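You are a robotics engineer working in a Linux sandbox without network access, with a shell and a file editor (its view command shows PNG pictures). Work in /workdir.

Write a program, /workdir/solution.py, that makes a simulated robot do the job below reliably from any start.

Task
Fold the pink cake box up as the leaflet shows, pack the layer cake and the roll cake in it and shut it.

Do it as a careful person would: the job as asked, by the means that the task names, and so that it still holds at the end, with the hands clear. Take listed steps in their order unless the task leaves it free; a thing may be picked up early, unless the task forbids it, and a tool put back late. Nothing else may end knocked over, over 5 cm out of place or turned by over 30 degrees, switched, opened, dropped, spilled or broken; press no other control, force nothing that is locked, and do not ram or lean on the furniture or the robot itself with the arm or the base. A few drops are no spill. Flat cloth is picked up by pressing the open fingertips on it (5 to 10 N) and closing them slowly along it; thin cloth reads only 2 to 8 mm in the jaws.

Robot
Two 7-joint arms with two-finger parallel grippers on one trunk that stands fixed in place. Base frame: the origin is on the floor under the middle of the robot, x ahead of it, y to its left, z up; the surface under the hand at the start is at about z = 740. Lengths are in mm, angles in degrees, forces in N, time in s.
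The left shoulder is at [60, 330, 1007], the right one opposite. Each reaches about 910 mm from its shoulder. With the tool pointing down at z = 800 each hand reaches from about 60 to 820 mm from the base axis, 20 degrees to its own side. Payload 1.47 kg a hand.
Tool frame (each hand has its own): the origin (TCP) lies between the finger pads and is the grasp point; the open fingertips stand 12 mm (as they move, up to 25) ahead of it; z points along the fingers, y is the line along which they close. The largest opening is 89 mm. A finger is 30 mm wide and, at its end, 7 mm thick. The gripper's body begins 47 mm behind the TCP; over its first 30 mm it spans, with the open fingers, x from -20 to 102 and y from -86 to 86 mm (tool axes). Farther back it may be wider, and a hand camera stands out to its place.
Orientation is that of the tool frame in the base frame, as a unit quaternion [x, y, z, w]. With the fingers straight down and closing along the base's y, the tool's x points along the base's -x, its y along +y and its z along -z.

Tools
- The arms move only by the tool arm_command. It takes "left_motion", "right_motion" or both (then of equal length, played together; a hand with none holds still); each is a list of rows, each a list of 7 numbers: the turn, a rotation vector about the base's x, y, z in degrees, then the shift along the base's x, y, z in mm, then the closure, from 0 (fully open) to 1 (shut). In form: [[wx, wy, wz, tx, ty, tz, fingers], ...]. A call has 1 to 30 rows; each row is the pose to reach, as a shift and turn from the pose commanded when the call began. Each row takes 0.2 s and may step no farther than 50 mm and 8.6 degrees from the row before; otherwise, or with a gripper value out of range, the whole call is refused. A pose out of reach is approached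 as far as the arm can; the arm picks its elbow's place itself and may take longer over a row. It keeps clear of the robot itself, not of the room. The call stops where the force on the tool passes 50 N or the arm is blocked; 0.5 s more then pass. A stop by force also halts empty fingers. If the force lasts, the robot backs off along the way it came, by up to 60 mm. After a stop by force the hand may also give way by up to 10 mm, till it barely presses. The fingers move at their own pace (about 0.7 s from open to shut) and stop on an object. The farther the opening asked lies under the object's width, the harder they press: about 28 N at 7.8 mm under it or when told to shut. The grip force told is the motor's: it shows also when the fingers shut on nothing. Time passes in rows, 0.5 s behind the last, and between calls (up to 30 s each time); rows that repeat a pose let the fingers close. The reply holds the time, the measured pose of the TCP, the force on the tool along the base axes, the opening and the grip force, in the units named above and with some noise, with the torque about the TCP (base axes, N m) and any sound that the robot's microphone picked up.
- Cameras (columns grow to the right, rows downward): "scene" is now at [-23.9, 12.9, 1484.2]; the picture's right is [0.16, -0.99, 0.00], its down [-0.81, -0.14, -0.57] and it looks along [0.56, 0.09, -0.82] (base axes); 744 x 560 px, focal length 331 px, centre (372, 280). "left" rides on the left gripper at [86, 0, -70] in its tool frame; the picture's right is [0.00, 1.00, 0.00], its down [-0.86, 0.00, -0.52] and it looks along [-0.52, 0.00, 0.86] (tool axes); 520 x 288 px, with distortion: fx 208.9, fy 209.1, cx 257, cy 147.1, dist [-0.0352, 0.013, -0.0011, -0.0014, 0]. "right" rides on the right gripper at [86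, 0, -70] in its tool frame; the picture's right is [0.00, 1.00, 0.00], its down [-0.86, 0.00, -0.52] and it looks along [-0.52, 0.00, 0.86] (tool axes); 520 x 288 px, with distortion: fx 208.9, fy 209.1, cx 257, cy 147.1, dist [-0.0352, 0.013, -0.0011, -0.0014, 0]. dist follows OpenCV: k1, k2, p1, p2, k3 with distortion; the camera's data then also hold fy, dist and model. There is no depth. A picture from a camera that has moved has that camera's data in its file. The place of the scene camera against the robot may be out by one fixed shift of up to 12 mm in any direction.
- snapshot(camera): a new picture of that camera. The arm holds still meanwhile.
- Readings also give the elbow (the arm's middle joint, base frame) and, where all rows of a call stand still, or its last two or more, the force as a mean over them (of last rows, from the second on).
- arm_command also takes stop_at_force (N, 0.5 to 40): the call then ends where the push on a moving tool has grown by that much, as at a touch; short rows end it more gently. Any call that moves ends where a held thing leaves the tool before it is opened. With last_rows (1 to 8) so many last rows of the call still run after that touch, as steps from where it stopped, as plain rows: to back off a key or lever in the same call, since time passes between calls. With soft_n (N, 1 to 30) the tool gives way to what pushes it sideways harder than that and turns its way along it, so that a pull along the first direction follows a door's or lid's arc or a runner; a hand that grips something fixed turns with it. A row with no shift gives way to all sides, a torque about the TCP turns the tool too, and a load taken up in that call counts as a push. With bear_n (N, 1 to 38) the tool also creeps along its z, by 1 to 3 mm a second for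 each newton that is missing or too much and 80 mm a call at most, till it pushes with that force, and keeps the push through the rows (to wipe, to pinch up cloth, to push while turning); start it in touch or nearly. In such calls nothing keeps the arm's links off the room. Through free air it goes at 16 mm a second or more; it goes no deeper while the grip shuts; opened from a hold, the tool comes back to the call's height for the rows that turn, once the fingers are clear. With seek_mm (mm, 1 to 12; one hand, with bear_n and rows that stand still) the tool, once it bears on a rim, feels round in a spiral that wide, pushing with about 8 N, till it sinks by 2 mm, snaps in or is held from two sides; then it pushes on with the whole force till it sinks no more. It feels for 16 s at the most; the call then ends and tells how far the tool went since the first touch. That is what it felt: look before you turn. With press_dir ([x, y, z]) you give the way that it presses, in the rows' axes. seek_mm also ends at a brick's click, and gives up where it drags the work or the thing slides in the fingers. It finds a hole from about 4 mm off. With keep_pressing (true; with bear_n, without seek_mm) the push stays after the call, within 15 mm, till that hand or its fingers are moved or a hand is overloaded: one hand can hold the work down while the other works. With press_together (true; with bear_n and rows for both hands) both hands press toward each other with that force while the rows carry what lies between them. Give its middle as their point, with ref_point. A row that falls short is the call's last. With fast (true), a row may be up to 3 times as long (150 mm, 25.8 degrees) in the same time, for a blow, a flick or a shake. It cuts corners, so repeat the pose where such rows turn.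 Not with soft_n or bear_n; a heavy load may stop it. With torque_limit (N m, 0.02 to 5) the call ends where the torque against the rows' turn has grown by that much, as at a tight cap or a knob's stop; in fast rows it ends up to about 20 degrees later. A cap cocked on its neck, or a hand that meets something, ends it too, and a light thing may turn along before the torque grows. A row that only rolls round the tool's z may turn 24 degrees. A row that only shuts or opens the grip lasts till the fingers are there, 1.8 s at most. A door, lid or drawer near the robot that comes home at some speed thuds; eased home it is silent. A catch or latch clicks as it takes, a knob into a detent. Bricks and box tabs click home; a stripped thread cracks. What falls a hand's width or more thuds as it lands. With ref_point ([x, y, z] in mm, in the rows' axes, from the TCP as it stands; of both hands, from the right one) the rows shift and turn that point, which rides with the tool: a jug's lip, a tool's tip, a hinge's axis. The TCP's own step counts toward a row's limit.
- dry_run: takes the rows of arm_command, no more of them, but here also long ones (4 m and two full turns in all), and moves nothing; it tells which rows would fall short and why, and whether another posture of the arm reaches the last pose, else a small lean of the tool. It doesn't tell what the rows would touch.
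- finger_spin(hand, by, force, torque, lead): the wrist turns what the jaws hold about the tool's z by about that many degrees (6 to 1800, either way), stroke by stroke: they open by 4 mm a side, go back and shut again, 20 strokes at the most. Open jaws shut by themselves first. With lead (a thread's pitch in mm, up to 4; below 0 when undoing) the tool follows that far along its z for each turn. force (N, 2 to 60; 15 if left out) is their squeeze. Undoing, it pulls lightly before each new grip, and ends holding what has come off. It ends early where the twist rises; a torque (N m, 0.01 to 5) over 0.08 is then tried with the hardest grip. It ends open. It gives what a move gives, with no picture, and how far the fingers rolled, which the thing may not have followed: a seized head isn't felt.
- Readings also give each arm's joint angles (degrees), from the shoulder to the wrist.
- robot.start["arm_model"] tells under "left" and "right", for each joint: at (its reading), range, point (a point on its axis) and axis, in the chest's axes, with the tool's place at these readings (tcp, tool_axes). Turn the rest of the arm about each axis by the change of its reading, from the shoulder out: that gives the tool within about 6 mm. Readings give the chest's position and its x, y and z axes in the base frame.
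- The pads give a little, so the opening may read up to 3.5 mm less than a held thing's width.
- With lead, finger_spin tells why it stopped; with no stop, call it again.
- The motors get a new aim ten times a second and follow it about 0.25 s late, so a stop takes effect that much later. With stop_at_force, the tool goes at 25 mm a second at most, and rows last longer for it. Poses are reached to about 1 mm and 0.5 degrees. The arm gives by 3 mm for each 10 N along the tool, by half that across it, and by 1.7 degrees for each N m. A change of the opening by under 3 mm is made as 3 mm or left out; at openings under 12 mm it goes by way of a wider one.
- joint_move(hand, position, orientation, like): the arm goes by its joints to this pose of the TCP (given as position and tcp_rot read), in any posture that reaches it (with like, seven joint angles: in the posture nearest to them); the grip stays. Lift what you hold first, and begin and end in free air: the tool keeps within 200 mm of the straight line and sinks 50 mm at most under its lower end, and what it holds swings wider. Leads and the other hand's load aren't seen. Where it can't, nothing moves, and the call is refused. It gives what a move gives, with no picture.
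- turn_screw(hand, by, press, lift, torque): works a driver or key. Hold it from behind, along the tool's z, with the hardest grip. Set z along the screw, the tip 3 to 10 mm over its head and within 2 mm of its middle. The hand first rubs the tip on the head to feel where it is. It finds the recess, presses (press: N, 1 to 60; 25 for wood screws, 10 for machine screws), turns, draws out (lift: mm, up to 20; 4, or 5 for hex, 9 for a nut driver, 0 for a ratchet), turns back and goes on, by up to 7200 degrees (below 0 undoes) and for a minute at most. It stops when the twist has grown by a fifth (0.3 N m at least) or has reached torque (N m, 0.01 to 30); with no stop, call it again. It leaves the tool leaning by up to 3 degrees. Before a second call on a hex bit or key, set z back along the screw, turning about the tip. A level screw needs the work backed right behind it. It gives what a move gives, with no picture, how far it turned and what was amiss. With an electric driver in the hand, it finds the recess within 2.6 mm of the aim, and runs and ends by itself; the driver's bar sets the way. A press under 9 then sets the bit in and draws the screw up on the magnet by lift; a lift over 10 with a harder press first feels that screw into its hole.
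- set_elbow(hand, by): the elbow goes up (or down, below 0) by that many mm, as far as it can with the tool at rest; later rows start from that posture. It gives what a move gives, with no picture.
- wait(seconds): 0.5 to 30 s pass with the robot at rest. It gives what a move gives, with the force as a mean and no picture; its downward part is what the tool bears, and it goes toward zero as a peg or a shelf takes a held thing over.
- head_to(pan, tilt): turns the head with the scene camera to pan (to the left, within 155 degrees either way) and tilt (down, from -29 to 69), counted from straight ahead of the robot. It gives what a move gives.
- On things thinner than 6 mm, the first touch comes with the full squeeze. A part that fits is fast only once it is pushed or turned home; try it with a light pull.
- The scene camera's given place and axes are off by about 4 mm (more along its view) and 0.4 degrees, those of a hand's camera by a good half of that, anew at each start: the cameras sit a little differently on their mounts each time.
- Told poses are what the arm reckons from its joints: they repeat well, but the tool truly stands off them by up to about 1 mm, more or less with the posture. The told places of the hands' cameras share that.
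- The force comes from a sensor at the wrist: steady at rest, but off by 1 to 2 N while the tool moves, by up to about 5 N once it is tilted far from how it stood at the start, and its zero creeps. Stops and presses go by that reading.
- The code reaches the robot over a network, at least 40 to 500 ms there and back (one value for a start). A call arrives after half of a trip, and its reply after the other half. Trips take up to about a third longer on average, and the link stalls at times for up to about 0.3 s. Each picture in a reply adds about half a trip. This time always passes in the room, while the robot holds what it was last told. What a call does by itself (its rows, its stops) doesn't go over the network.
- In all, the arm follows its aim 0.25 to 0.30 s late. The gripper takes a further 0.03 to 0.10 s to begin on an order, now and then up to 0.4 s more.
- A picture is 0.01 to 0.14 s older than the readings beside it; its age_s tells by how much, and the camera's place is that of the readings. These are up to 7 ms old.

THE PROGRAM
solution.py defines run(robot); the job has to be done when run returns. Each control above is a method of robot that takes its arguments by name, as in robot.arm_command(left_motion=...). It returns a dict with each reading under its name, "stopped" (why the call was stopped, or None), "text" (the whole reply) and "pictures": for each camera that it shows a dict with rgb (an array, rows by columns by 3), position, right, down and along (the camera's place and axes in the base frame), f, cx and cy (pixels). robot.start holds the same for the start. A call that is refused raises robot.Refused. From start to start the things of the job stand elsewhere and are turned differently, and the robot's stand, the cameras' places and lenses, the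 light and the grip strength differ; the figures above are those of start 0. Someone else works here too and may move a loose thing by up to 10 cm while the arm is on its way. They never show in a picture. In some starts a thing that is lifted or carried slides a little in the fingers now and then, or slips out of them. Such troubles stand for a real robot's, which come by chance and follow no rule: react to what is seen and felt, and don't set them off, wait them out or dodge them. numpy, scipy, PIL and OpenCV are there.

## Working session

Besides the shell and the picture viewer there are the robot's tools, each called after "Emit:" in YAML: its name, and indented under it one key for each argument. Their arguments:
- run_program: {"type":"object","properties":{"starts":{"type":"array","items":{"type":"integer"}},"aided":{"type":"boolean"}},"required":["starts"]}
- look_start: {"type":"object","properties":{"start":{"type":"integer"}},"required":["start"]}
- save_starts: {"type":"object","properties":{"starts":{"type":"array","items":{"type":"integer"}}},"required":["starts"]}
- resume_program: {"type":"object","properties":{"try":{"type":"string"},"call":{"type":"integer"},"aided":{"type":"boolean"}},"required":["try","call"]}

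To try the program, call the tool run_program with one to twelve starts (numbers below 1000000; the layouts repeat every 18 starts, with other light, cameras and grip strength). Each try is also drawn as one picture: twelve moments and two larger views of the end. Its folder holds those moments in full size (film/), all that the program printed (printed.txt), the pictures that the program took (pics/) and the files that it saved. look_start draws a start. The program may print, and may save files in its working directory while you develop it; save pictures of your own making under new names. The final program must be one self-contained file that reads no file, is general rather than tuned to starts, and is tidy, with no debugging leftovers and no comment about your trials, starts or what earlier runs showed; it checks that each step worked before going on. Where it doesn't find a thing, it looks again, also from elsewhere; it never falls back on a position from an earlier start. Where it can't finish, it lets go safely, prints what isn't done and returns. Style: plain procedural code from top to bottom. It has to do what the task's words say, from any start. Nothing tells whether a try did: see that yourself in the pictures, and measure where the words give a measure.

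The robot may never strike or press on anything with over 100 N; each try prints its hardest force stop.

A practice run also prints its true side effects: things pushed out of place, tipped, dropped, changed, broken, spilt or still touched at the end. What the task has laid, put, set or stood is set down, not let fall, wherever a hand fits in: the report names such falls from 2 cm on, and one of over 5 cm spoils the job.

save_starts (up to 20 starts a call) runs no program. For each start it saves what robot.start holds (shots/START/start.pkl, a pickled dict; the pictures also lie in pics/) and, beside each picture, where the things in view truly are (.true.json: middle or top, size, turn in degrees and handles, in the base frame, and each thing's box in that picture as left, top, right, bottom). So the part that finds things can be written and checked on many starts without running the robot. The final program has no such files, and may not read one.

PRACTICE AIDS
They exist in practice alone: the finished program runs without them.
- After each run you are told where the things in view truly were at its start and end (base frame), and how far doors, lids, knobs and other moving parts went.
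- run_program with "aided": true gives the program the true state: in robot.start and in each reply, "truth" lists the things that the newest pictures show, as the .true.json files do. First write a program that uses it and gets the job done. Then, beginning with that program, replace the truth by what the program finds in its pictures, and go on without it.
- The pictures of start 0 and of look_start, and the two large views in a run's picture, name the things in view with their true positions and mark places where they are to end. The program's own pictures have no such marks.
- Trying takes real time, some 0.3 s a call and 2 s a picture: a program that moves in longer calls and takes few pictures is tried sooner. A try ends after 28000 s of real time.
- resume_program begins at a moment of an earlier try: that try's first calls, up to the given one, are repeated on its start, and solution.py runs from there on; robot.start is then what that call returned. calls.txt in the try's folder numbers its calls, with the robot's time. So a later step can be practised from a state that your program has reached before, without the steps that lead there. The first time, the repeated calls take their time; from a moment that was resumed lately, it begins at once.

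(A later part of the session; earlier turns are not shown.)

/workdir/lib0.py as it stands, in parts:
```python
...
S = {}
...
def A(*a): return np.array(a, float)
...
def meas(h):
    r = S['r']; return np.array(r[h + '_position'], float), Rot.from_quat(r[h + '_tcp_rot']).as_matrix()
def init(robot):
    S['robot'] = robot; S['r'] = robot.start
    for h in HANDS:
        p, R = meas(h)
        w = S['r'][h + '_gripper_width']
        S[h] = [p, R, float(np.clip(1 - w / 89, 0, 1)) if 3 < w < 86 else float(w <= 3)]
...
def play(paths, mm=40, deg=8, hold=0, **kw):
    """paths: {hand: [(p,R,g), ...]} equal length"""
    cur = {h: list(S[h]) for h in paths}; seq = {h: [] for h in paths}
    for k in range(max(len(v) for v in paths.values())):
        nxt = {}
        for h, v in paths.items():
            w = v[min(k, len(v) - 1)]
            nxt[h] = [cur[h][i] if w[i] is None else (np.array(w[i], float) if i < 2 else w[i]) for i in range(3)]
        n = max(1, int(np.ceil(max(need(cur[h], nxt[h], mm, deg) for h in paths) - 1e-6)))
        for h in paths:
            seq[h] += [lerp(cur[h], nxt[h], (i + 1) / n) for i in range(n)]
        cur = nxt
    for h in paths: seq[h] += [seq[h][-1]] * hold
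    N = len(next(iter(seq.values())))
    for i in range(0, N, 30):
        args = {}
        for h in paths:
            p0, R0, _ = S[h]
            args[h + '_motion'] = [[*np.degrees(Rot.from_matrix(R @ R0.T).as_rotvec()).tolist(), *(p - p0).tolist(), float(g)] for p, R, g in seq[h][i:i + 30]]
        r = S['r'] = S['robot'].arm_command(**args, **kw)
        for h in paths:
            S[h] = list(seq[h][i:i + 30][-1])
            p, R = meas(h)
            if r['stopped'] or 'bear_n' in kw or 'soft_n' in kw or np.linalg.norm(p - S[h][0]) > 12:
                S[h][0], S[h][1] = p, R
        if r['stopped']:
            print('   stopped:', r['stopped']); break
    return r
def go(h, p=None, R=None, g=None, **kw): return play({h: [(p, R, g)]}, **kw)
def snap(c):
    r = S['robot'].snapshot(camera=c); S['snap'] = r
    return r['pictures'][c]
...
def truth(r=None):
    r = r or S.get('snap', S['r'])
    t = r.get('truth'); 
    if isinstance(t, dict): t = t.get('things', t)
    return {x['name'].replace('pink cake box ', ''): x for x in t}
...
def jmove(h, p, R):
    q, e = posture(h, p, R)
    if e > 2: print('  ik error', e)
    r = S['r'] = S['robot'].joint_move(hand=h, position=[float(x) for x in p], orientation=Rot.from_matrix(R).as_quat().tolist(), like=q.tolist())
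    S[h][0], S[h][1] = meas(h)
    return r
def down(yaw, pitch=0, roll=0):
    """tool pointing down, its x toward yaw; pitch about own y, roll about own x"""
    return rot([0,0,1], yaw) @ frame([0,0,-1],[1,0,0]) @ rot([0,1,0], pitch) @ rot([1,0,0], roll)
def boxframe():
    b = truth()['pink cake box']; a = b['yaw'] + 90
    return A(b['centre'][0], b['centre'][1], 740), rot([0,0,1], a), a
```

View /workdir/tmp/a.png

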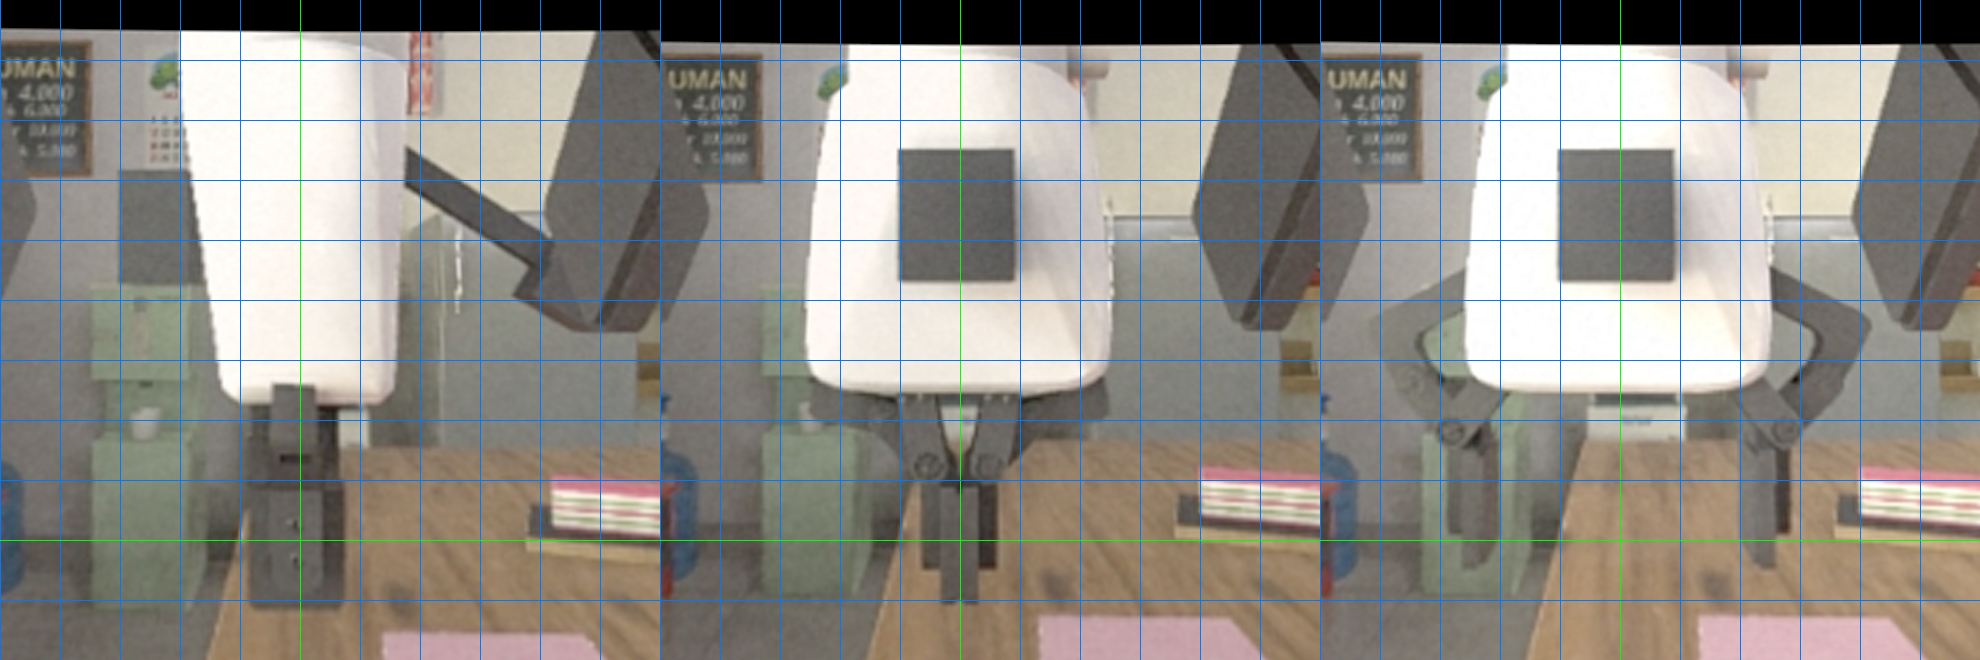

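Emit:
run_program:
  starts: [1]
  aided: true

```text
start 1: the program ran to its end; ended at 63 s after 59 calls; force stops 0; side effects: cake box is still touched; cake box left inner is still touched; picture: runs/004_start1/film.png
truly, at the start (base frame, mm): pink cake box middle [550.0, -13.0, 741.0], turned -92.0 degrees; layer cake middle [731.0, 365.0, 769.0], turned -19.0 degrees; pink cake box inside top [554.0, -13.0, 742.0], turned -92.0 degrees; roll cake middle [679.0, -310.0, 769.0], turned -159.0 degrees
truly, at the end (base frame, mm): pink cake box middle [551.0, -12.0, 741.0], turned -92.0 degrees; layer cake middle [731.0, 365.0, 769.0], turned -19.0 degrees; pink cake box inside top [555.0, -12.0, 742.0], turned -92.0 degrees; roll cake middle [679.0, -310.0, 769.0], turned -159.0 degrees; pink cake box left inner wall middle [558.0, 175.0, 745.0], turned to 0.4 degrees (shut 90.0, open 0.0); pink cake box left wall top middle [557.0, 144.0, 743.0], turned to 0.6 degrees (shut 90.0, open 0.0); pink cake box back wall middle [644.0, -16.0, 741.0], turned to 0.0 degrees (shut 90.0, open 0.0); pink cake box front wall middle [459.0, -9.0, 741.0], turned to 0.0 degrees (shut 90.0, open 0.0); pink cake box left outer wall middle [556.0, 113.0, 742.0], turned to 1.9 degrees (shut 90.0, open 0.0); pink cake box right outer wall middle [546.0, -137.0, 741.0], turned to 0.0 degrees (shut 90.0, open 0.0); pink cake box left front ear middle [465.0, 113.0, 741.0], turned to 0.0 degrees (shut 90.0, open 0.0); pink cake box left back ear middle [647.0, 106.0, 741.0], turned to 0.0 degrees (shut 90.0, open 0.0); pink cake box right back ear middle [637.0, -137.0, 741.0], turned to 0.0 degrees (shut 90.0, open 0.0); pink cake box right front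 ear middle [455.0, -130.0, 741.0], turned to 0.0 degrees (shut 90.0, open 0.0); pink cake box right wall top middle [545.0, -168.0, 741.0], turned to -0.0 degrees (shut 90.0, open 0.0); pink cake box lid middle [735.0, -19.0, 741.0], turned to -0.0 degrees (shut 90.0, open 0.0)
truly, parts that move: pink cake box left inner wall turns from 90 (shut) to 0 (open) degrees: 0 at the start, 0 to 0.4 on the way, 0.4 at the end; pink cake box left wall top turns from 90 (shut) to 0 (open) degrees: 0 at the start, 0 to 0.6 on the way, 0.6 at the end; pink cake box left outer wall turns from 90 (shut) to 0 (open) degrees: 0 at the start, 0 to 1.9 on the way, 1.9 at the end; pink cake box left front ear turns from 90 (shut) to 0 (open) degrees: -0 at the start, -0 to -0 on the way, 0 at the end; pink cake box left back ear turns from 90 (shut) to 0 (open) degrees: 0 at the start, 0 to 0 on the way, 0 at the end; pink cake box left lid wing turns from 90 (shut) to 0 (open) degrees: 0 at the start, 0 to 0 on the way, 0 at the end; pink cake box front wall turns from 90 (shut) to 0 (open) degrees: 0 at the start, 0 to 0 on the way, 0 at the end; pink cake box back wall turns from 90 (shut) to 0 (open) degrees: -0 at the start, -0 to -0 on the way, 0 at the end
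7  2.   3.7] w 0.0
V1 [  0.5 223.5  24.3] F [0.4 2.1 3.3] w 0.0
V1 [  0.9 222.8  24.1] F [-0.5  2.4  3.8] w 0.0
V1 [  0.9 222.6  24.1] F [-0.5  2.5  4. ] w 0.0
V1 [  0.4 221.2  24.1] F [0.5 2.2 3.6] w 0.0
V1 [  0.5 221.2  24.1] F [-0.9  2.7  4.4] w 0.0
V1 [  0.9 220.   24.4] F [-0.6  3.   4.6] w 0.0
up [  0.7 219.5  25.7] F [0.2 2.  2.2] w 0.0
up [  0.8 219.3  25.8] F [0.1 1.4 2.5] w 0.0
up [  0.1 218.9  27.3] F [-0.   0.4  0.2] w 0.0
up [ -0.1 219.   30.3] F [-0.1  0.3  0.1] w 0.0
      [551.0, -12.0, 741.0] {}
   stopped: stopped in row 1 (left hand): the force on the tool changed by as much as was asked; the commanded pose now lies on the row's line, as far along as the tool got
table [  0.  179.7  17.4] F [-0.   0.2  0.6] w 88.8
V2 [ -0.  177.8  17.3] F [0.1 1.4 2. ] w 88.8
V2 [ -0.3 177.   17. ] F [0.2 1.7 2.6] w 88.8
V2 [  0.2 175.8  17.1] F [0.3 1.7 2.6] w 88.8
V2 [ -0.1 175.   16.8] F [0.2 1.7 2.8] w 88.8
V2 [  0.2 174.6  17.1] F [-0.9  2.   3.5] w 88.8
V2 [  0.1 174.1  17.1] F [0.3 1.8 2.9] w 88.8
V2 [ -0.1 173.6  16.9] F [0.4 1.8 2.8] w 88.8
V2 [  0.2 172.9  17.2] F [0.2 1.8 3. ] w 88.8
V2 [ -0.  172.3  17.1] F [0.2 1.8 2.9] w 88.8
V2 [  0.1 171.6  17. ] F [0.1 1.9 3.2] w 88.8
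V2 [  0.2 171.1  17.1] F [0.1 2.1 3.4] w 88.8
V2 [  0.1 170.3  18.2] F [-0.3  3.   4.4] w 88.8
V2 [  0.2 169.9  18.3] F [-0.1  3.3  4.4] w 88.8
up [  0.2 169.7  18.5] F [0.1 2.3 3.7] w 88.8
up [  0.1 169.5  18.6] F [0.2 2.  3. ] w 88.8
up [ -0.2 168.2  19.8] F [-0.   0.4  0.4] w 88.8
up [  0.2 168.1  23.3] F [-0.   0.2  0.3] w 88.8
      [551.0, -12.0, 741.0] {}
   stopped: stopped in row 1 (left hand): the force on the tool changed by as much as was asked; the commanded pose now lies on the row's line, as far along as the tool got
table [  0.2 239.5  24.1] F [0.1 0.2 0.2] w 0.0
V3 [  0.3 235.8  24.3] F [-0.3  1.6  2.3] w 0.0
V3 [  0.2 234.6  24. ] F [0.  1.6 2.4] w 0.0
V3 [  0.2 233.1  24.2] F [0.2 1.7 2.5] w 0.0
V3 [ -0.1 232.4  24.2] F [0.1 1.8 2.9] w 0.0
V3 [ -0.1 232.3  24.2] F [0.1 1.8 2.8] w 0.0
V3 [  0.3 231.4  24.1] F [0.3 1.8 2.8] w 0.0
V3 [  0.1 230.2  24.3] F [0.3 1.9 2.9] w 0.0
V3 [  0.1 230.1  24.3] F [0.3 1.9 2.9] w 0.0
V3 [  0.2 229.9  24.2] F [0.1 2.9 3.3] w 0.0
V3 [  0.2 229.8  24.3] F [0.4 4.1 3.3] w 0.0
up [  0.2 229.8  24.3] F [1.3 4.  1.2] w 0.0
up [ -0.1 229.8  24.7] F [1.3 3.8 0.3] w 0.0
up [ -0.  229.8  25.6] F [0.6 3.9 0.2] w 0.0
up [  0.1 229.7  29.2] F [0.6 3.8 0.1] w 0.0
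      [551.0, -12.0, 741.0] {'left wall top': 0.6, 'left outer wall': 1.9}
```

```bash
cd /workdir; cat > e4.py <<'EOF'
def run(robot):
    init(robot)
    snap('scene'); c,B,a=boxframe()
    W=lambda u,v,z: c+B@A(u,v,z)
    def st(tag,h='left'):
        r=S['r']; print(tag,B.T@(meas(h)[0]-c),'F',B.T@np.array(r[h+'_force']),'w',r[h+'_gripper_width'])
    def ang(cam='scene'): 
        snap(cam); T=truth(); print('     ',T['pink cake box']['centre'],T['pink cake box']['tilt'],{k:v['now'] for k,v in T.items() if abs(v.get('now',0))>0.4})
    jmove('left',W(0,240,100),down(a+90)); jmove('right',W(0,-60,120),down(a+90-180))
    play({'left':[(W(0,240,40),None,1)],'right':[(W(0,-60,35),None,1)]},hold=4)
    r=play({'right':[(None,None,1)]},hold=6,bear_n=12,keep_pressing=True); st('press','right')
    go('left',W(0,238,0),stop_at_force=2); z=meas('left')[0][2]-740; st('table')
    go('left',W(0,234,z-0.5)); st('V3')
    go('left',W(0,226,z-0.5),stop_at_force=3,mm=1); st('V3')
    v0=(B.T@(S['left'][0]-c))[1]-0.5
    rad=v0-15-95.9
    arc=lambda t:W(0,95.9+15+rad*np.cos(np.radians(t)),z+rad*np.sin(np.radians(t)))
    for t0,t1 in ((0,5),(5,10),(10,20),(20,30),(30,45)):
        r=play({'left':[(arc(t),None,1) for t in np.linspace(t0,t1,6)[1:]]}); st('arc %d'%t1)
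        ang()
    go('left',W(0,250,100)); ang(); robot.wait(seconds=10); ang()
    go('left',W(0,250,60),down(a))
    go('left',W(0,250,30))
    for v in (170,140,120,108):
        go('left',W(0,v,50)); st('push'); ang()
    go('left',W(0,250,50)); ang(); robot.wait(seconds=10); ang()
EOF
cat lib0.py e4.py > solution.py
```

```text
(no output)
```

Emit:
run_program:
  starts: [1]
  aided: true

```text
start 1: the program ran to its end; ended at 57 s after 36 calls; force stops 0; side effects: cake box is still touched; picture: runs/005_start1/film.png
truly, at the start (base frame, mm): pink cake box middle [550.0, -13.0, 741.0], turned -92.0 degrees; layer cake middle [731.0, 365.0, 769.0], turned -19.0 degrees; pink cake box inside top [554.0, -13.0, 742.0], turned -92.0 degrees; roll cake middle [679.0, -310.0, 769.0], turned -159.0 degrees
truly, at the end (base frame, mm): pink cake box middle [551.0, -12.0, 741.0], turned -92.0 degrees; layer cake middle [731.0, 365.0, 769.0], turned -19.0 degrees; pink cake box inside top [555.0, -12.0, 742.0], turned -92.0 degrees; roll cake middle [679.0, -310.0, 769.0], turned -159.0 degrees; pink cake box right outer wall middle [546.0, -137.0, 741.0], turned to 0.0 degrees (shut 90.0, open 0.0); pink cake box left inner wall middle [558.0, 175.0, 741.0], turned to -0.0 degrees (shut 90.0, open 0.0); pink cake box right wall top middle [545.0, -168.0, 741.0], turned to -0.0 degrees (shut 90.0, open 0.0); pink cake box left wall top middle [557.0, 144.0, 741.0], turned to -0.0 degrees (shut 90.0, open 0.0); pink cake box back wall middle [644.0, -15.0, 741.0], turned to 0.0 degrees (shut 90.0, open 0.0); pink cake box right back ear middle [638.0, -137.0, 741.0], turned to 0.0 degrees (shut 90.0, open 0.0); pink cake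 box front wall middle [459.0, -8.0, 741.0], turned to 0.0 degrees (shut 90.0, open 0.0); pink cake box right front ear middle [456.0, -130.0, 741.0], turned to 0.0 degrees (shut 90.0, open 0.0); pink cake box right inner wall middle [544.0, -199.0, 741.0], turned to -0.0 degrees (shut 90.0, open 0.0); pink cake box left outer wall middle [556.0, 113.0, 741.0], turned to -0.0 degrees (shut 90.0, open 0.0); pink cake box left front ear middle [465.0, 113.0, 741.0], turned to -0.0 degrees (shut 90.0, open 0.0); pink cake box left back ear middle [647.0, 106.0, 741.0], turned to -0.0 degrees (shut 90.0, open 0.0)
truly, parts that move: pink cake box left inner wall turns from 90 (shut) to 0 (open) degrees: 0 at the start, 0 to 0 on the way, -0 at the end; pink cake box left wall top turns from 90 (shut) to 0 (open) degrees: 0 at the start, 0 to 0 on the way, -0 at the end; pink cake box left outer wall turns from 90 (shut) to 0 (open) degrees: 0 at the start, 0 to 0 on the way, -0 at the end; pink cake box left front ear turns from 90 (shut) to 0 (open) degrees: -0 at the start, -0 to -0 on the way, -0 at the end; pink cake box left back ear turns from 90 (shut) to 0 (open) degrees: 0 at the start, 0 to 0 on the way, -0 at the end; pink cake box left lid wing turns from 90 (shut) to 0 (open) degrees: 0 at the start, 0 to 0 on the way, 0 at the end; pink cake box front wall turns from 90 (shut) to 0 (open) degrees: 0 at the start, 0 to 0 on the way, 0 at the end; pink cake box back wall turns from 90 (shut) to 0 (open) degrees: -0 at the start, -0 to -0 on the way, 0 at the end
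press [  1.6 -58.2  26.1] F [-2.5 -1.8 11.9] w 0.0
   stopped: stopped in row 2 (left hand): the force on the tool changed by as much as was asked; the commanded pose now lies on the row's line, as far along as the tool got
table [  0.  237.4  24.2] F [-0.   0.1  0.3] w 0.0
V3 [  0.1 234.8  24.1] F [0.1 1.2 2. ] w 0.0
   stopped: stopped in row 4 (left hand): the force on the tool changed by as much as was asked; the commanded pose now lies on the row's line, as far along as the tool got
V3 [ -0.6 233.5  24.1] F [-0.   0.2  0.1] w 0.0
arc 5 [  0.7 233.   34.1] F [-0.2 -0.   0. ] w 0.0
      [551.0, -12.0, 741.0] 0 {}
arc 10 [  0.4 231.6  45.1] F [-0.1  0.2  0.1] w 0.0
      [551.0, -12.0, 741.0] 0 {}
arc 20 [  1.  226.3  66.1] F [-0.1  0.3 -0.1] w 0.0
      [551.0, -12.0, 741.0] 0 {}
arc 30 [  0.1 216.9  84.9] F [-0.   0.3  0.1] w 0.0
      [551.0, -12.0, 741.0] 0 {}
arc 45 [  0.4 197.2 110.3] F [-0.1  0.2  0. ] w 0.0
      [551.0, -12.0, 741.0] 0 {}
      [551.0, -12.0, 741.0] 0 {}
      [551.0, -12.0, 741.0] 0 {}
push [  0.7 170.2  49.4] F [0.2 0.2 0. ] w 0.0
      [551.0, -12.0, 741.0] 0 {}
push [  0.3 139.5  49.8] F [0.1 0.1 0.1] w 0.0
      [551.0, -12.0, 741.0] 0 {}
push [  0.4 120.8  48.9] F [-0.2  0.6 -0.3] w 0.0
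      [551.0, -12.0, 741.0] 0 {}
push [  0.5 108.6  49.5] F [0.2 0.2 0.2] w 0.0
      [551.0, -12.0, 741.0] 0 {}
      [551.0, -12.0, 741.0] 0 {}
      [551.0, -12.0, 741.0] 0 {}
```

```bash
cd /workdir; python3 - <<'EOF'
s=open('e4.py').read()
s=s.replace("""    go('left',W(0,234,z-0.5)); st('V3')
    go('left',W(0,226,z-0.5),stop_at_force=3,mm=1); st('V3')
    v0=(B.T@(S['left'][0]-c))[1]-0.5
""","""    go('left',W(0,234,z)); st('V3')
    for v0 in np.arange(232,224,-0.7):
        r=go('left',W(0,v0,z)); F=B.T@r['left_force']; st('s')
        if F[1]-0.65*F[2]>2.5: break
""")
s=s.replace("robot.wait(seconds=10); ang()","robot.wait(seconds=5); ang()")
open('e4.py','w').write(s)
EOF
cat lib0.py e4.py > solution.py
```

```text
(no output)
```

Emit:
run_program:
  starts: [1]
  aided: true

```text
start 1: the program ran to its end; ended at 54 s after 43 calls; force stops 0; side effects: cake box is still touched; picture: runs/006_start1/film.png
truly, at the start (base frame, mm): pink cake box middle [550.0, -13.0, 741.0], turned -92.0 degrees; layer cake middle [731.0, 365.0, 769.0], turned -19.0 degrees; pink cake box inside top [554.0, -13.0, 742.0], turned -92.0 degrees; roll cake middle [679.0, -310.0, 769.0], turned -159.0 degrees
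truly, at the end (base frame, mm): pink cake box middle [551.0, -12.0, 741.0], turned -92.0 degrees; layer cake middle [731.0, 365.0, 769.0], turned -19.0 degrees; pink cake box inside top [555.0, -12.0, 742.0], turned -92.0 degrees; roll cake middle [679.0, -310.0, 769.0], turned -159.0 degrees; pink cake box right outer wall middle [546.0, -137.0, 741.0], turned to 0.0 degrees (shut 90.0, open 0.0); pink cake box left inner wall middle [558.0, 175.0, 741.0], turned to 0.1 degrees (shut 90.0, open 0.0); pink cake box right wall top middle [545.0, -168.0, 741.0], turned to -0.0 degrees (shut 90.0, open 0.0); pink cake box left wall top middle [557.0, 144.0, 741.0], turned to 0.1 degrees (shut 90.0, open 0.0); pink cake box back wall middle [644.0, -16.0, 741.0], turned to 0.0 degrees (shut 90.0, open 0.0); pink cake box right back ear middle [638.0, -137.0, 741.0], turned to 0.0 degrees (shut 90.0, open 0.0); pink cake box front wall middle [459.0, -9.0, 741.0], turned to 0.0 degrees (shut 90.0, open 0.0); pink cake box right front ear middle [456.0, -130.0, 741.0], turned to 0.0 degrees (shut 90.0, open 0.0); pink cake box right inner wall middle [544.0, -199.0, 741.0], turned to -0.0 degrees (shut 90.0, open 0.0); pink cake box left outer wall middle [556.0, 113.0, 741.0], turned to -0.0 degrees (shut 90.0, open 0.0); pink cake box left front ear middle [465.0, 113.0, 741.0], turned to -0.0 degrees (shut 90.0, open 0.0); pink cake box left back ear middle [647.0, 106.0, 741.0], turned to -0.0 degrees (shut 90.0, open 0.0)
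truly, parts that move: pink cake box left inner wall turns from 90 (shut) to 0 (open) degrees: 0 at the start, 0 to 5 on the way, 0.1 at the end; pink cake box left wall top turns from 90 (shut) to 0 (open) degrees: 0 at the start, 0 to 5.3 on the way, 0.1 at the end; pink cake box left outer wall turns from 90 (shut) to 0 (open) degrees: 0 at the start, 0 to 4.5 on the way, -0 at the end; pink cake box left front ear turns from 90 (shut) to 0 (open) degrees: -0 at the start, -0 to -0 on the way, -0 at the end; pink cake box left back ear turns from 90 (shut) to 0 (open) degrees: 0 at the start, 0 to 0 on the way, -0 at the end; pink cake box left lid wing turns from 90 (shut) to 0 (open) degrees: 0 at the start, 0 to 0 on the way, 0 at the end; pink cake box front wall turns from 90 (shut) to 0 (open) degrees: 0 at the start, 0 to 0 on the way, 0 at the end; pink cake box back wall turns from 90 (shut) to 0 (open) degrees: -0 at the start, -0 to -0 on the way, 0 at the end
press [  1.6 -58.2  26.1] F [-2.5 -1.8 11.9] w 0.0
   stopped: stopped in row 2 (left hand): the force on the tool changed by as much as was asked; the commanded pose now lies on the row's line, as far along as the tool got
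table [  0.  237.4  24.2] F [-0.   0.1  0.3] w 0.0
V3 [ -0.2 234.3  24.2] F [0.1 0.1 0.1] w 0.0
s [ -0.4 232.1  24.4] F [0.1 0.1 0.2] w 0.0
s [ -0.3 232.4  24.4] F [-0.   0.1  0.2] w 0.0
s [  0.4 231.6  24.2] F [-0.   0.8  1.3] w 0.0
s [ -0.1 230.3  24.2] F [-0.   0.3  0.2] w 0.0
s [ -0.1 229.9  24.4] F [0.4 1.1 0.2] w 0.0
s [ -0.1 229.9  24.4] F [0.3 1.8 0.2] w 0.0
s [ -0.1 229.9  24.5] F [0.7 2.6 0.2] w 0.0
s [ -0.1 229.9  24.2] F [-0.   3.9  1.2] w 0.0
arc 5 [ -0.  229.5  33.8] F [0.4 3.4 0.1] w 0.0
      [551.0, -12.0, 741.0] 0 {'left inner wall': 2.0, 'left wall top': 2.2, 'left outer wall': 2.6}
arc 10 [  0.1 227.9  44.2] F [0.4 3.3 0.3] w 0.0
      [551.0, -12.0, 741.0] 0 {'left inner wall': 5.0, 'left wall top': 5.3, 'left outer wall': 4.5}
arc 20 [ -0.3 220.7  64.1] F [-0.   0.3  0. ] w 0.0
      [551.0, -12.0, 741.0] 0 {}
arc 30 [  0.7 212.7  82.4] F [-0.   0.2  0. ] w 0.0
      [551.0, -12.0, 741.0] 0 {}
arc 45 [ -0.2 193.2 106.4] F [-0.2  0.4  0.1] w 0.0
      [551.0, -12.0, 741.0] 0 {}
      [551.0, -12.0, 741.0] 0 {}
      [551.0, -12.0, 741.0] 0 {}
push [  0.4 170.7  50.1] F [0.1 0.5 0. ] w 0.0
      [551.0, -12.0, 741.0] 0 {}
push [  0.6 140.9  50.3] F [-0.1  0.3  0.2] w 0.0
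      [551.0, -12.0, 741.0] 0 {}
push [  0.8 121.2  50.3] F [-0.1  0.2  0.2] w 0.0
      [551.0, -12.0, 741.0] 0 {}
push [  0.7 109.   49.5] F [0.1 0.4 0.1] w 0.0
      [551.0, -12.0, 741.0] 0 {}
      [551.0, -12.0, 741.0] 0 {}
      [551.0, -12.0, 741.0] 0 {}
```

```bash
cd /workdir; cat > e5.py <<'EOF'
def run(robot):
    init(robot)
    snap('scene'); c,B,a=boxframe()
    W=lambda u,v,z: c+B@A(u,v,z)
    def st(tag,h='left'):
        r=S['r']; print(tag,B.T@(meas(h)[0]-c),'F',B.T@np.array(r[h+'_force']))
    def ang(cam='left'): 
        snap(cam); T=truth(); print('     ',T['pink cake box']['centre'],T['pink cake box']['tilt'],{k:v['now'] for k,v in T.items() if abs(v.get('now',0))>0.4})
    jmove('left',W(-145,60,100),down(a)); jmove('right',W(30,-70,120),down(a-90))
    play({'left':[(W(-145,60,40),None,1)],'right':[(W(30,-70,35),None,1)]},hold=4)
    r=play({'right':[(None,None,1)]},hold=6,bear_n=15,keep_pressing=True)
    go('left',W(-143,60,0),stop_at_force=2); z=meas('left')[0][2]-740
    go('left',W(-139,60,z))
    for u0 in np.arange(-137,-128,0.7):
        r=go('left',W(u0,60,z)); F=B.T@r['left_force']
        if -F[0]-0.65*F[2]>2.5: break
    st('caught')
    rad=-u0-15-63.6
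    arc=lambda t,rad:W(-63.6-15-rad*np.cos(np.radians(t)),60,z+rad*np.sin(np.radians(t)))
    for t0,t1 in ((0,10),(10,20),(20,30),(30,45),(45,60)):
        r=play({'left':[(arc(t,rad-max(0,t-30)*0.3),None,1) for t in np.linspace(t0,t1,6)[1:]]}); st('arc %d'%t1)
        ang()
    go('left',W(-150,60,z+30)); print('free');ang()
    for u in (-79,-62,-45):
        go('left',W(u,60,z+30),mm=10); st('push'); ang()
        go('left',W(-130,60,z+30),mm=10); print('free'); ang()
    go('left',W(-45,60,z+30),mm=10); go('left',W(-30,60,z+12),mm=10); st('push'); ang()
    go('left',W(-45,60,z+30),mm=10);go('left',W(-130,60,z+30),mm=10); print('free'); ang()
    robot.wait(seconds=10); ang('scene')
EOF
cat lib0.py e5.py > solution.py
```

```text
(no output)
```

Emit:
run_program:
  starts: [1]
  aided: true

```text
start 1: the program ran to its end; ended at 60 s after 45 calls; force stops 0; side effects: cake box is still touched; picture: runs/007_start1/film.png
truly, at the start (base frame, mm): pink cake box middle [550.0, -13.0, 741.0], turned -92.0 degrees; layer cake middle [731.0, 365.0, 769.0], turned -19.0 degrees; pink cake box inside top [554.0, -13.0, 742.0], turned -92.0 degrees; roll cake middle [679.0, -310.0, 769.0], turned -159.0 degrees
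truly, at the end (base frame, mm): pink cake box middle [553.0, -12.0, 741.0], turned -93.0 degrees; pink cake box inside top [557.0, -12.0, 742.0], turned -93.0 degrees; roll cake middle [679.0, -310.0, 769.0], turned -159.0 degrees; pink cake box right outer wall middle [548.0, -136.0, 741.0], turned to 0.0 degrees (shut 90.0, open 0.0); pink cake box right back ear middle [639.0, -137.0, 741.0], turned to 0.0 degrees (shut 90.0, open 0.0); pink cake box front wall middle [461.0, -7.0, 742.0], turned to 1.2 degrees (shut 90.0, open 0.0); pink cake box left front ear middle [468.0, 114.0, 742.0], turned to 0.0 degrees (shut 90.0, open 0.0); pink cake box right wall top middle [546.0, -168.0, 741.0], turned to -0.0 degrees (shut 90.0, open 0.0); pink cake box back wall middle [646.0, -16.0, 741.0], turned to 0.0 degrees (shut 90.0, open 0.0); pink cake box right inner wall middle [545.0, -199.0, 741.0], turned to -0.0 degrees (shut 90.0, open 0.0); pink cake box right front ear middle [457.0, -129.0, 742.0], turned to 0.0 degrees (shut 90.0, open 0.0); pink cake box left outer wall middle [559.0, 113.0, 741.0], turned to -0.0 degrees (shut 90.0, open 0.0); pink cake box right lid wing middle [735.0, -129.0, 741.0], turned to 0.0 degrees (shut 90.0, open 0.0); pink cake box lid middle [737.0, -20.0, 741.0], turned to -0.0 degrees (shut 90.0, open 0.0); pink cake box left wall top middle [561.0, 145.0, 741.0], turned to -0.0 degrees (shut 90.0, open 0.0); pink cake box left inner wall middle [562.0, 175.0, 741.0], turned to -0.0 degrees (shut 90.0, open 0.0)
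truly, parts that move: pink cake box front wall turns from 90 (shut) to 0 (open) degrees: 0 at the start, 0 to 1.2 on the way, 1.2 at the end; pink cake box left front ear turns from 90 (shut) to 0 (open) degrees: -0 at the start, -0 to -0 on the way, 0 at the end; pink cake box left outer wall turns from 90 (shut) to 0 (open) degrees: 0 at the start, 0 to 0 on the way, -0 at the end; pink cake box left wall top turns from 90 (shut) to 0 (open) degrees: 0 at the start, 0 to 0 on the way, -0 at the end; pink cake box right front ear turns from 90 (shut) to 0 (open) degrees: -0 at the start, -0 to -0 on the way, 0 at the end; pink cake box left inner wall turns from 90 (shut) to 0 (open) degrees: 0 at the start, 0 to 0 on the way, -0 at the end; pink cake box right outer wall turns from 90 (shut) to 0 (open) degrees: 0 at the start, 0 to 0 on the way, 0 at the end; pink cake box left back ear turns from 90 (shut) to 0 (open) degrees: 0 at the start, 0 to 0 on the way, -0 at the end
   stopped: stopped in row 2 (left hand): the force on the tool changed by as much as was asked; the commanded pose now lies on the row's line, as far along as the tool got
caught [-133.8   60.8   24.4] F [-2.8  1.1  0.5]
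arc 10 [-132.7   60.4   33.5] F [-0.   0.1  0.1]
      [553.0, -12.0, 741.0] 0 {'front wall': 1.2}
arc 20 [-129.8   60.2   43. ] F [-0.1  0.2  0. ]
      [553.0, -12.0, 741.0] 0 {'front wall': 1.2}
arc 30 [-126.2   60.8   51.4] F [-0.1  0.2  0. ]
      [553.0, -12.0, 741.0] 0 {'front wall': 1.2}
arc 45 [-114.1   60.4   60. ] F [-0.1  0.3  0.3]
      [553.0, -12.0, 741.0] 0 {'front wall': 1.2}
arc 60 [-101.1   60.5   63.7] F [-0.1 -0.   0.1]
      [553.0, -12.0, 741.0] 0 {'front wall': 1.2}
free
      [553.0, -12.0, 741.0] 0 {'front wall': 1.2}
push [-78.5  60.7  53.9] F [-0.2  0.2  0.2]
      [553.0, -12.0, 741.0] 0 {'front wall': 1.2}
free
      [553.0, -12.0, 741.0] 0 {'front wall': 1.2}
push [-61.7  61.2  54.1] F [-0.   0.2  0.2]
      [553.0, -12.0, 741.0] 0 {'front wall': 1.2}
free
      [553.0, -12.0, 741.0] 0 {'front wall': 1.2}
push [-44.8  60.6  53.6] F [0.1 0.2 0.2]
      [553.0, -12.0, 741.0] 0 {'front wall': 1.2}
free
      [553.0, -12.0, 741.0] 0 {'front wall': 1.2}
push [-29.6  60.9  36.2] F [-0.1  0.2  0.2]
      [553.0, -12.0, 741.0] 0 {'front wall': 1.2}
free
      [553.0, -12.0, 741.0] 0 {'front wall': 1.2}
      [553.0, -12.0, 741.0] 0 {'front wall': 1.2}
```

```bash
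cd /workdir; python3 - <<'EOF'
s=open('e5.py').read()
a=s.index("    jmove('left'"); b=s.index("    go('left',W(-150,60,z+30)); print")
s=s[:a]+"""    jmove('left',W(-145,30,100),down(a)); jmove('right',W(50,-70,120),down(a-90))
    play({'left':[(W(-145,30,40),None,1)],'right':[(W(52,30,35),None,1)]},hold=4)
    r=play({'right':[(None,None,1)]},hold=6,bear_n=20,keep_pressing=True)
    go('left',W(-143,30,0),stop_at_force=2); z=meas('left')[0][2]-740
    go('left',W(-138,30,z))
    r=play({'left':[(None,None,1)]},hold=8,bear_n=7,press_dir=B[:,0].tolist())
    st('caught')
    u0=(B.T@(meas('left')[0]-c))[0]
    rad=-u0-15-63.6
    arc=lambda t,rad:W(-63.6-15-rad*np.cos(np.radians(t)),30,z+rad*np.sin(np.radians(t)))
    for t0,t1 in ((0,10),(10,20),(20,30),(30,45),(45,60)):
        d=meas('left')[0]-arc(t0,rad)
        r=play({'left':[(arc(t,rad)+d,None,1) for t in np.linspace(t0,t1,6)[1:]]},bear_n=7,press_dir=(B@A(np.cos(np.radians(t0)),0,-np.sin(np.radians(t0)))).tolist()); st('arc %d'%t1)
        ang()
"""+s[b:].replace(',60,',',30,').replace("(-79,-62,-45)","(-79,-65,-55)").replace("-45,30","-55,30").replace("-30,30","-45,30")
open('e5.py','w').write(s)
EOF
cat lib0.py e5.py > solution.py
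```

```text
(no output)
```

Emit:
run_program:
  starts: [1]
  aided: true

```text
start 1: the program ran to its end; ended at 51 s after 40 calls; force stops 0; side effects: cake box is still touched; picture: runs/008_start1/film.png
truly, at the start (base frame, mm): pink cake box middle [550.0, -13.0, 741.0], turned -92.0 degrees; layer cake middle [731.0, 365.0, 769.0], turned -19.0 degrees; pink cake box inside top [554.0, -13.0, 742.0], turned -92.0 degrees; roll cake middle [679.0, -310.0, 769.0], turned -159.0 degrees
truly, at the end (base frame, mm): pink cake box middle [555.0, -11.0, 741.0], turned -92.0 degrees; pink cake box inside top [559.0, -11.0, 742.0], turned -92.0 degrees; roll cake middle [679.0, -310.0, 769.0], turned -159.0 degrees; pink cake box back wall middle [648.0, -15.0, 741.0], turned to 0.0 degrees (shut 90.0, open 0.0); pink cake box front wall middle [463.0, -8.0, 741.0], turned to -0.0 degrees (shut 90.0, open 0.0); pink cake box left back ear middle [651.0, 107.0, 741.0], turned to 0.1 degrees (shut 90.0, open 0.0); pink cake box left outer wall middle [560.0, 114.0, 741.0], turned to 0.0 degrees (shut 90.0, open 0.0); pink cake box left front ear middle [469.0, 114.0, 741.0], turned to 0.0 degrees (shut 90.0, open 0.0); pink cake box left wall top middle [561.0, 145.0, 741.0], turned to -0.0 degrees (shut 90.0, open 0.0); pink cake box lid middle [739.0, -18.0, 741.0], turned to -0.0 degrees (shut 90.0, open 0.0); pink cake box left lid wing middle [745.0, 91.0, 741.0], turned to 0.0 degrees (shut 90.0, open 0.0); pink cake box right back ear middle [642.0, -136.0, 741.0], turned to 0.0 degrees (shut 90.0, open 0.0); pink cake box right front ear middle [460.0, -129.0, 741.0], turned to -0.0 degrees (shut 90.0, open 0.0);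 pink cake box left inner wall middle [562.0, 176.0, 741.0], turned to -0.0 degrees (shut 90.0, open 0.0); pink cake box right outer wall middle [551.0, -136.0, 741.0], turned to 0.0 degrees (shut 90.0, open 0.0); pink cake box right lid wing middle [737.0, -127.0, 741.0], turned to 0.0 degrees (shut 90.0, open 0.0)
truly, parts that move: pink cake box front wall turns from 90 (shut) to 0 (open) degrees: 0 at the start, 0 to 6.6 on the way, -0 at the end; pink cake box left front ear turns from 90 (shut) to 0 (open) degrees: -0 at the start, -0 to -0 on the way, 0 at the end; pink cake box right front ear turns from 90 (shut) to 0 (open) degrees: -0 at the start, -0 to -0 on the way, -0 at the end; pink cake box left outer wall turns from 90 (shut) to 0 (open) degrees: 0 at the start, 0 to 0.1 on the way, 0 at the end; pink cake box left wall top turns from 90 (shut) to 0 (open) degrees: 0 at the start, 0 to 0 on the way, -0 at the end; pink cake box right outer wall turns from 90 (shut) to 0 (open) degrees: 0 at the start, 0 to 0 on the way, 0 at the end; pink cake box left inner wall turns from 90 (shut) to 0 (open) degrees: 0 at the start, 0 to 0 on the way, -0 at the end; pink cake box right wall top turns from 90 (shut) to 0 (open) degrees: 0 at the start, 0 to 0 on the way, -0 at the end
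   stopped: stopped in row 2 (left hand): the force on the tool changed by as much as was asked; the commanded pose now lies on the row's line, as far along as the tool got
caught [-133.3   29.7   24.3] F [-6.4  0.2  2.4]
arc 10 [-131.8   29.6   31. ] F [-6.1  0.2 -0.4]
      [554.0, -11.0, 741.0] 0 {'front wall': 6.6}
arc 20 [-125.4   30.2   42.9] F [0.1 0.2 0.2]
      [555.0, -11.0, 741.0] 0 {}
arc 30 [-107.1   29.5   46.7] F [-0.1  0.1  0. ]
      [555.0, -11.0, 741.0] 0 {}
arc 45 [-103.5   30.1   47.9] F [-0.   0.2  0.1]
      [555.0, -11.0, 741.0] 0 {}
arc 60 [-103.6   30.    48. ] F [-0.2  0.2  0.1]
      [555.0, -11.0, 741.0] 0 {}
free
      [555.0, -11.0, 741.0] 0 {}
push [-103.8   29.9   54. ] F [-0.   0.1  0.3]
      [555.0, -11.0, 741.0] 0 {}
free
      [555.0, -11.0, 741.0] 0 {}
push [-104.7   30.2   54.4] F [-0.3  0.2  0. ]
      [555.0, -11.0, 741.0] 0 {}
free
      [555.0, -11.0, 741.0] 0 {}
push [-104.1   29.8   54.3] F [-0.2  0.2  0.3]
      [555.0, -11.0, 741.0] 0 {}
free
      [555.0, -11.0, 741.0] 0 {}
push [-103.8   29.9   54.3] F [-0.   0.2  0.1]
      [555.0, -11.0, 741.0] 0 {}
free
      [555.0, -11.0, 741.0] 0 {}
      [555.0, -11.0, 741.0] 0 {}
```

```bash
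cd /workdir; cat > e6.py <<'EOF'
def run(robot):
    init(robot)
    snap('scene'); c,B,a=boxframe()
    W=lambda u,v,z: c+B@A(u,v,z)
    def st(tag,h='left'):
        r=S['r']; print(tag,B.T@(meas(h)[0]-c),'F',B.T@np.array(r[h+'_force']))
    def ang(cam='left'): 
        snap(cam); T=truth(); print('     ',T['pink cake box']['centre'],T['pink cake box']['yaw'],T['pink cake box']['tilt'],{k:v['now'] for k,v in T.items() if abs(v.get('now',0))>0.4})
    jmove('right',W(45,0,120),down(a-90)); jmove('left',W(-200,30,140),down(a+90)); 
    play({'right':[(W(45,0,22),down(a-90),0.3)]},hold=4)
    go('right',W(45,0,0),stop_at_force=4); st('t','right')
    r=play({'right':[(None,None,None)]},hold=4,bear_n=8); st('t','right')
    r=go('right',meas('right')[0]+A(-50,0,0),bear_n=8,mm=10); st('drag','right'); ang('right')
    r=play({'right':[(None,None,None)]},hold=4,bear_n=20,keep_pressing=True)
    ang('right'); c,B,a=boxframe()
    z=24.3
    go('left',W(-140,0,60),down(a+90),1,hold=3)
    go('left',W(-140,30,z-15))
    go('left',W(-129,30,z-15))
    def arc(t,rad): # finger side as a wall at the edge of the panel, tip 15 below
        return W(-63.6-7-rad*np.cos(np.radians(t)),30,z-12+58*np.sin(np.radians(t)))
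    for t0,t1 in ((0,10),(10,20),(20,30),(30,45),(45,60)):
        r=play({'left':[(arc(t,57),None,1) for t in np.linspace(t0,t1,6)[1:]]}); st('arc %d'%t1)
        ang()
    go('left',W(-150,30,z+30)); print('free');ang()
    for u in (-85,-71,-60,-50):
        go('left',W(u,30,z+35),mm=10); st('push'); ang()
        go('left',W(-130,30,z+35),mm=10); print('free'); ang()
    robot.wait(seconds=10); ang('scene')
EOF
cat lib0.py e6.py > solution.py
```

```text
(no output)
```

Emit:
run_program:
  starts: [1]
  aided: true

```text
start 1: the program ran to its end; ended at 48 s after 43 calls; force stops 1, the hardest at 57 N; side effects: cake box is still touched; picture: runs/009_start1/film.png
truly, at the start (base frame, mm): pink cake box middle [550.0, -13.0, 741.0], turned -92.0 degrees; layer cake middle [731.0, 365.0, 769.0], turned -19.0 degrees; pink cake box inside top [554.0, -13.0, 742.0], turned -92.0 degrees; roll cake middle [679.0, -310.0, 769.0], turned -159.0 degrees
truly, at the end (base frame, mm): pink cake box middle [531.0, -11.0, 741.0], turned -93.0 degrees; pink cake box inside top [535.0, -11.0, 742.0], turned -93.0 degrees; roll cake middle [679.0, -310.0, 769.0], turned -159.0 degrees; pink cake box front wall middle [439.0, -6.0, 741.0], turned to 0.1 degrees (shut 90.0, open 0.0); pink cake box back wall middle [623.0, -15.0, 741.0], turned to 0.0 degrees (shut 90.0, open 0.0); pink cake box left front ear middle [446.0, 116.0, 741.0], turned to 0.0 degrees (shut 90.0, open 0.0); pink cake box right outer wall middle [524.0, -135.0, 741.0], turned to 0.0 degrees (shut 90.0, open 0.0); pink cake box left outer wall middle [537.0, 114.0, 741.0], turned to 0.0 degrees (shut 90.0, open 0.0); pink cake box right back ear middle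 [615.0, -137.0, 741.0], turned to 0.0 degrees (shut 90.0, open 0.0); pink cake box left back ear middle [628.0, 106.0, 741.0], turned to 0.0 degrees (shut 90.0, open 0.0); pink cake box right wall top middle [523.0, -167.0, 741.0], turned to -0.0 degrees (shut 90.0, open 0.0); pink cake box right front ear middle [434.0, -127.0, 741.0], turned to 0.0 degrees (shut 90.0, open 0.0); pink cake box lid middle [715.0, -20.0, 741.0], turned to -0.0 degrees (shut 90.0, open 0.0); pink cake box right inner wall middle [521.0, -197.0, 741.0], turned to -0.0 degrees (shut 90.0, open 0.0); pink cake box left inner wall middle [541.0, 176.0, 741.0], turned to 0.0 degrees (shut 90.0, open 0.0); pink cake box right lid wing middle [711.0, -129.0, 741.0], turned to 0.1 degrees (shut 90.0, open 0.0)
truly, parts that move: pink cake box back wall turns from 90 (shut) to 0 (open) degrees: -0 at the start, -0 to -0 on the way, 0 at the end; pink cake box left back ear turns from 90 (shut) to 0 (open) degrees: 0 at the start, 0 to 0 on the way, 0 at the end; pink cake box right back ear turns from 90 (shut) to 0 (open) degrees: 0 at the start, 0 to 0 on the way, 0 at the end; pink cake box left outer wall turns from 90 (shut) to 0 (open) degrees: 0 at the start, 0 to 0 on the way, 0 at the end; pink cake box right outer wall turns from 90 (shut) to 0 (open) degrees: 0 at the start, 0 to 0.1 on the way, 0 at the end; pink cake box front wall turns from 90 (shut) to 0 (open) degrees: 0 at the start, 0 to 0.1 on the way, 0.1 at the end; pink cake box lid turns from 90 (shut) to 0 (open) degrees: 0 at the start, 0 to 0 on the way, -0 at the end; pink cake box left wall top turns from 90 (shut) to 0 (open) degrees: 0 at the start, 0 to 0 on the way, 0 at the end
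   stopped: stopped in row 1 (right hand): the force on the tool changed by as much as was asked; the commanded pose now lies on the row's line, as far along as the tool got
t [45.5 -0.4 22.8] F [ 0.1 -0.1  0.9]
t [46.8 -0.1 22.3] F [-2.5 -2.6  9.3]
drag [-0.1 -1.4 22.4] F [ 0.2 -2.8 18.3]
      [531.0, -11.0, 741.0] -93.0 0 {}
      [531.0, -11.0, 741.0] -93.0 0 {}
   stopped: stopped in row 2 (left hand): the force on the tool passed its limit at 57 N (the readings are from after the stop); the commanded pose is now the measured one
arc 10 [-139.7   26.9   16.9] F [-3.5  1.6  4.7]
      [531.0, -11.0, 741.0] -93.0 0 {}
arc 20 [-138.5   28.5   19.9] F [-19.   -5.2  -9.7]
      [531.0, -11.0, 741.0] -93.0 0 {}
arc 30 [-112.    30.4   41.6] F [-0.   0.2  0.1]
      [531.0, -11.0, 741.0] -93.0 0 {}
arc 45 [-113.5   30.5   40.7] F [-0.   0.2  0.2]
      [531.0, -11.0, 741.0] -93.0 0 {}
arc 60 [-112.2   30.4   42. ] F [-0.   0.3  0.3]
      [531.0, -11.0, 741.0] -93.0 0 {}
free
      [531.0, -11.0, 741.0] -93.0 0 {}
push [-113.4   30.6   56.6] F [-0.1  0.3  0. ]
      [531.0, -11.0, 741.0] -93.0 0 {}
free
      [531.0, -11.0, 741.0] -93.0 0 {}
push [-114.3   29.7   60. ] F [-0.1  0.2  0. ]
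      [531.0, -11.0, 741.0] -93.0 0 {}
free
      [531.0, -11.0, 741.0] -93.0 0 {}
push [-113.1   30.4   58.6] F [-0.2  0.3  0.3]
      [531.0, -11.0, 741.0] -93.0 0 {}
free
      [531.0, -11.0, 741.0] -93.0 0 {}
push [-114.3   30.1   59.9] F [-0.   0.2  0.3]
      [531.0, -11.0, 741.0] -93.0 0 {}
free
      [531.0, -11.0, 741.0] -93.0 0 {}
      [531.0, -11.0, 741.0] -93.0 0 {}
```

```bash
cd /workdir; cat > e7.py <<'EOF'
def run(robot):
    init(robot)
    snap('scene'); c,B,a=boxframe()
    W=lambda u,v,z: c+B@A(u,v,z)
    def st(tag,h='left'):
        r=S['r']; print(tag,B.T@(meas(h)[0]-c),'F',B.T@np.array(r[h+'_force']))
    def ang(cam='left'): 
        snap(cam); T=truth(); print('     ',T['pink cake box']['centre'],T['pink cake box']['yaw'],T['pink cake box']['tilt'],{k:v['now'] for k,v in T.items() if abs(v.get('now',0))>0.4})
    jmove('right',W(45,0,120),down(a))
    for name,R,g,dz,du in (('closed',down(a),1,1,-30),('closed hard',down(a),1,4,30),('pitch',down(a,20),1,1,-30),('pitch',down(a,20),1,3,30),('open',down(a),0,1,-30),('open pitch',down(a,20),0,2,30),('roll',down(a,0,25),1,2,-30),('pitch40',down(a,-40),1,2,30)):
        print(name)
        go('right',W(45,0,45),R,g,hold=4)
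        go('right',W(45,0,0),stop_at_force=2)
        p=S['right'][0]-A(0,0,dz); go('right',p); st('t','right')
        go('right',p+A(du,0,0),mm=5); st('drag','right'); ang('right')
        go('right',meas('right')[0]+A(0,0,20))
EOF
cat lib0.py e7.py > solution.py; sed -i "s/print('   stopped:', r\['stopped'\]); break/('as much as was asked' in r['stopped']) or print('   stopped:', r['stopped']); break/" lib0.py solution.py
```

```text
(no output)
```

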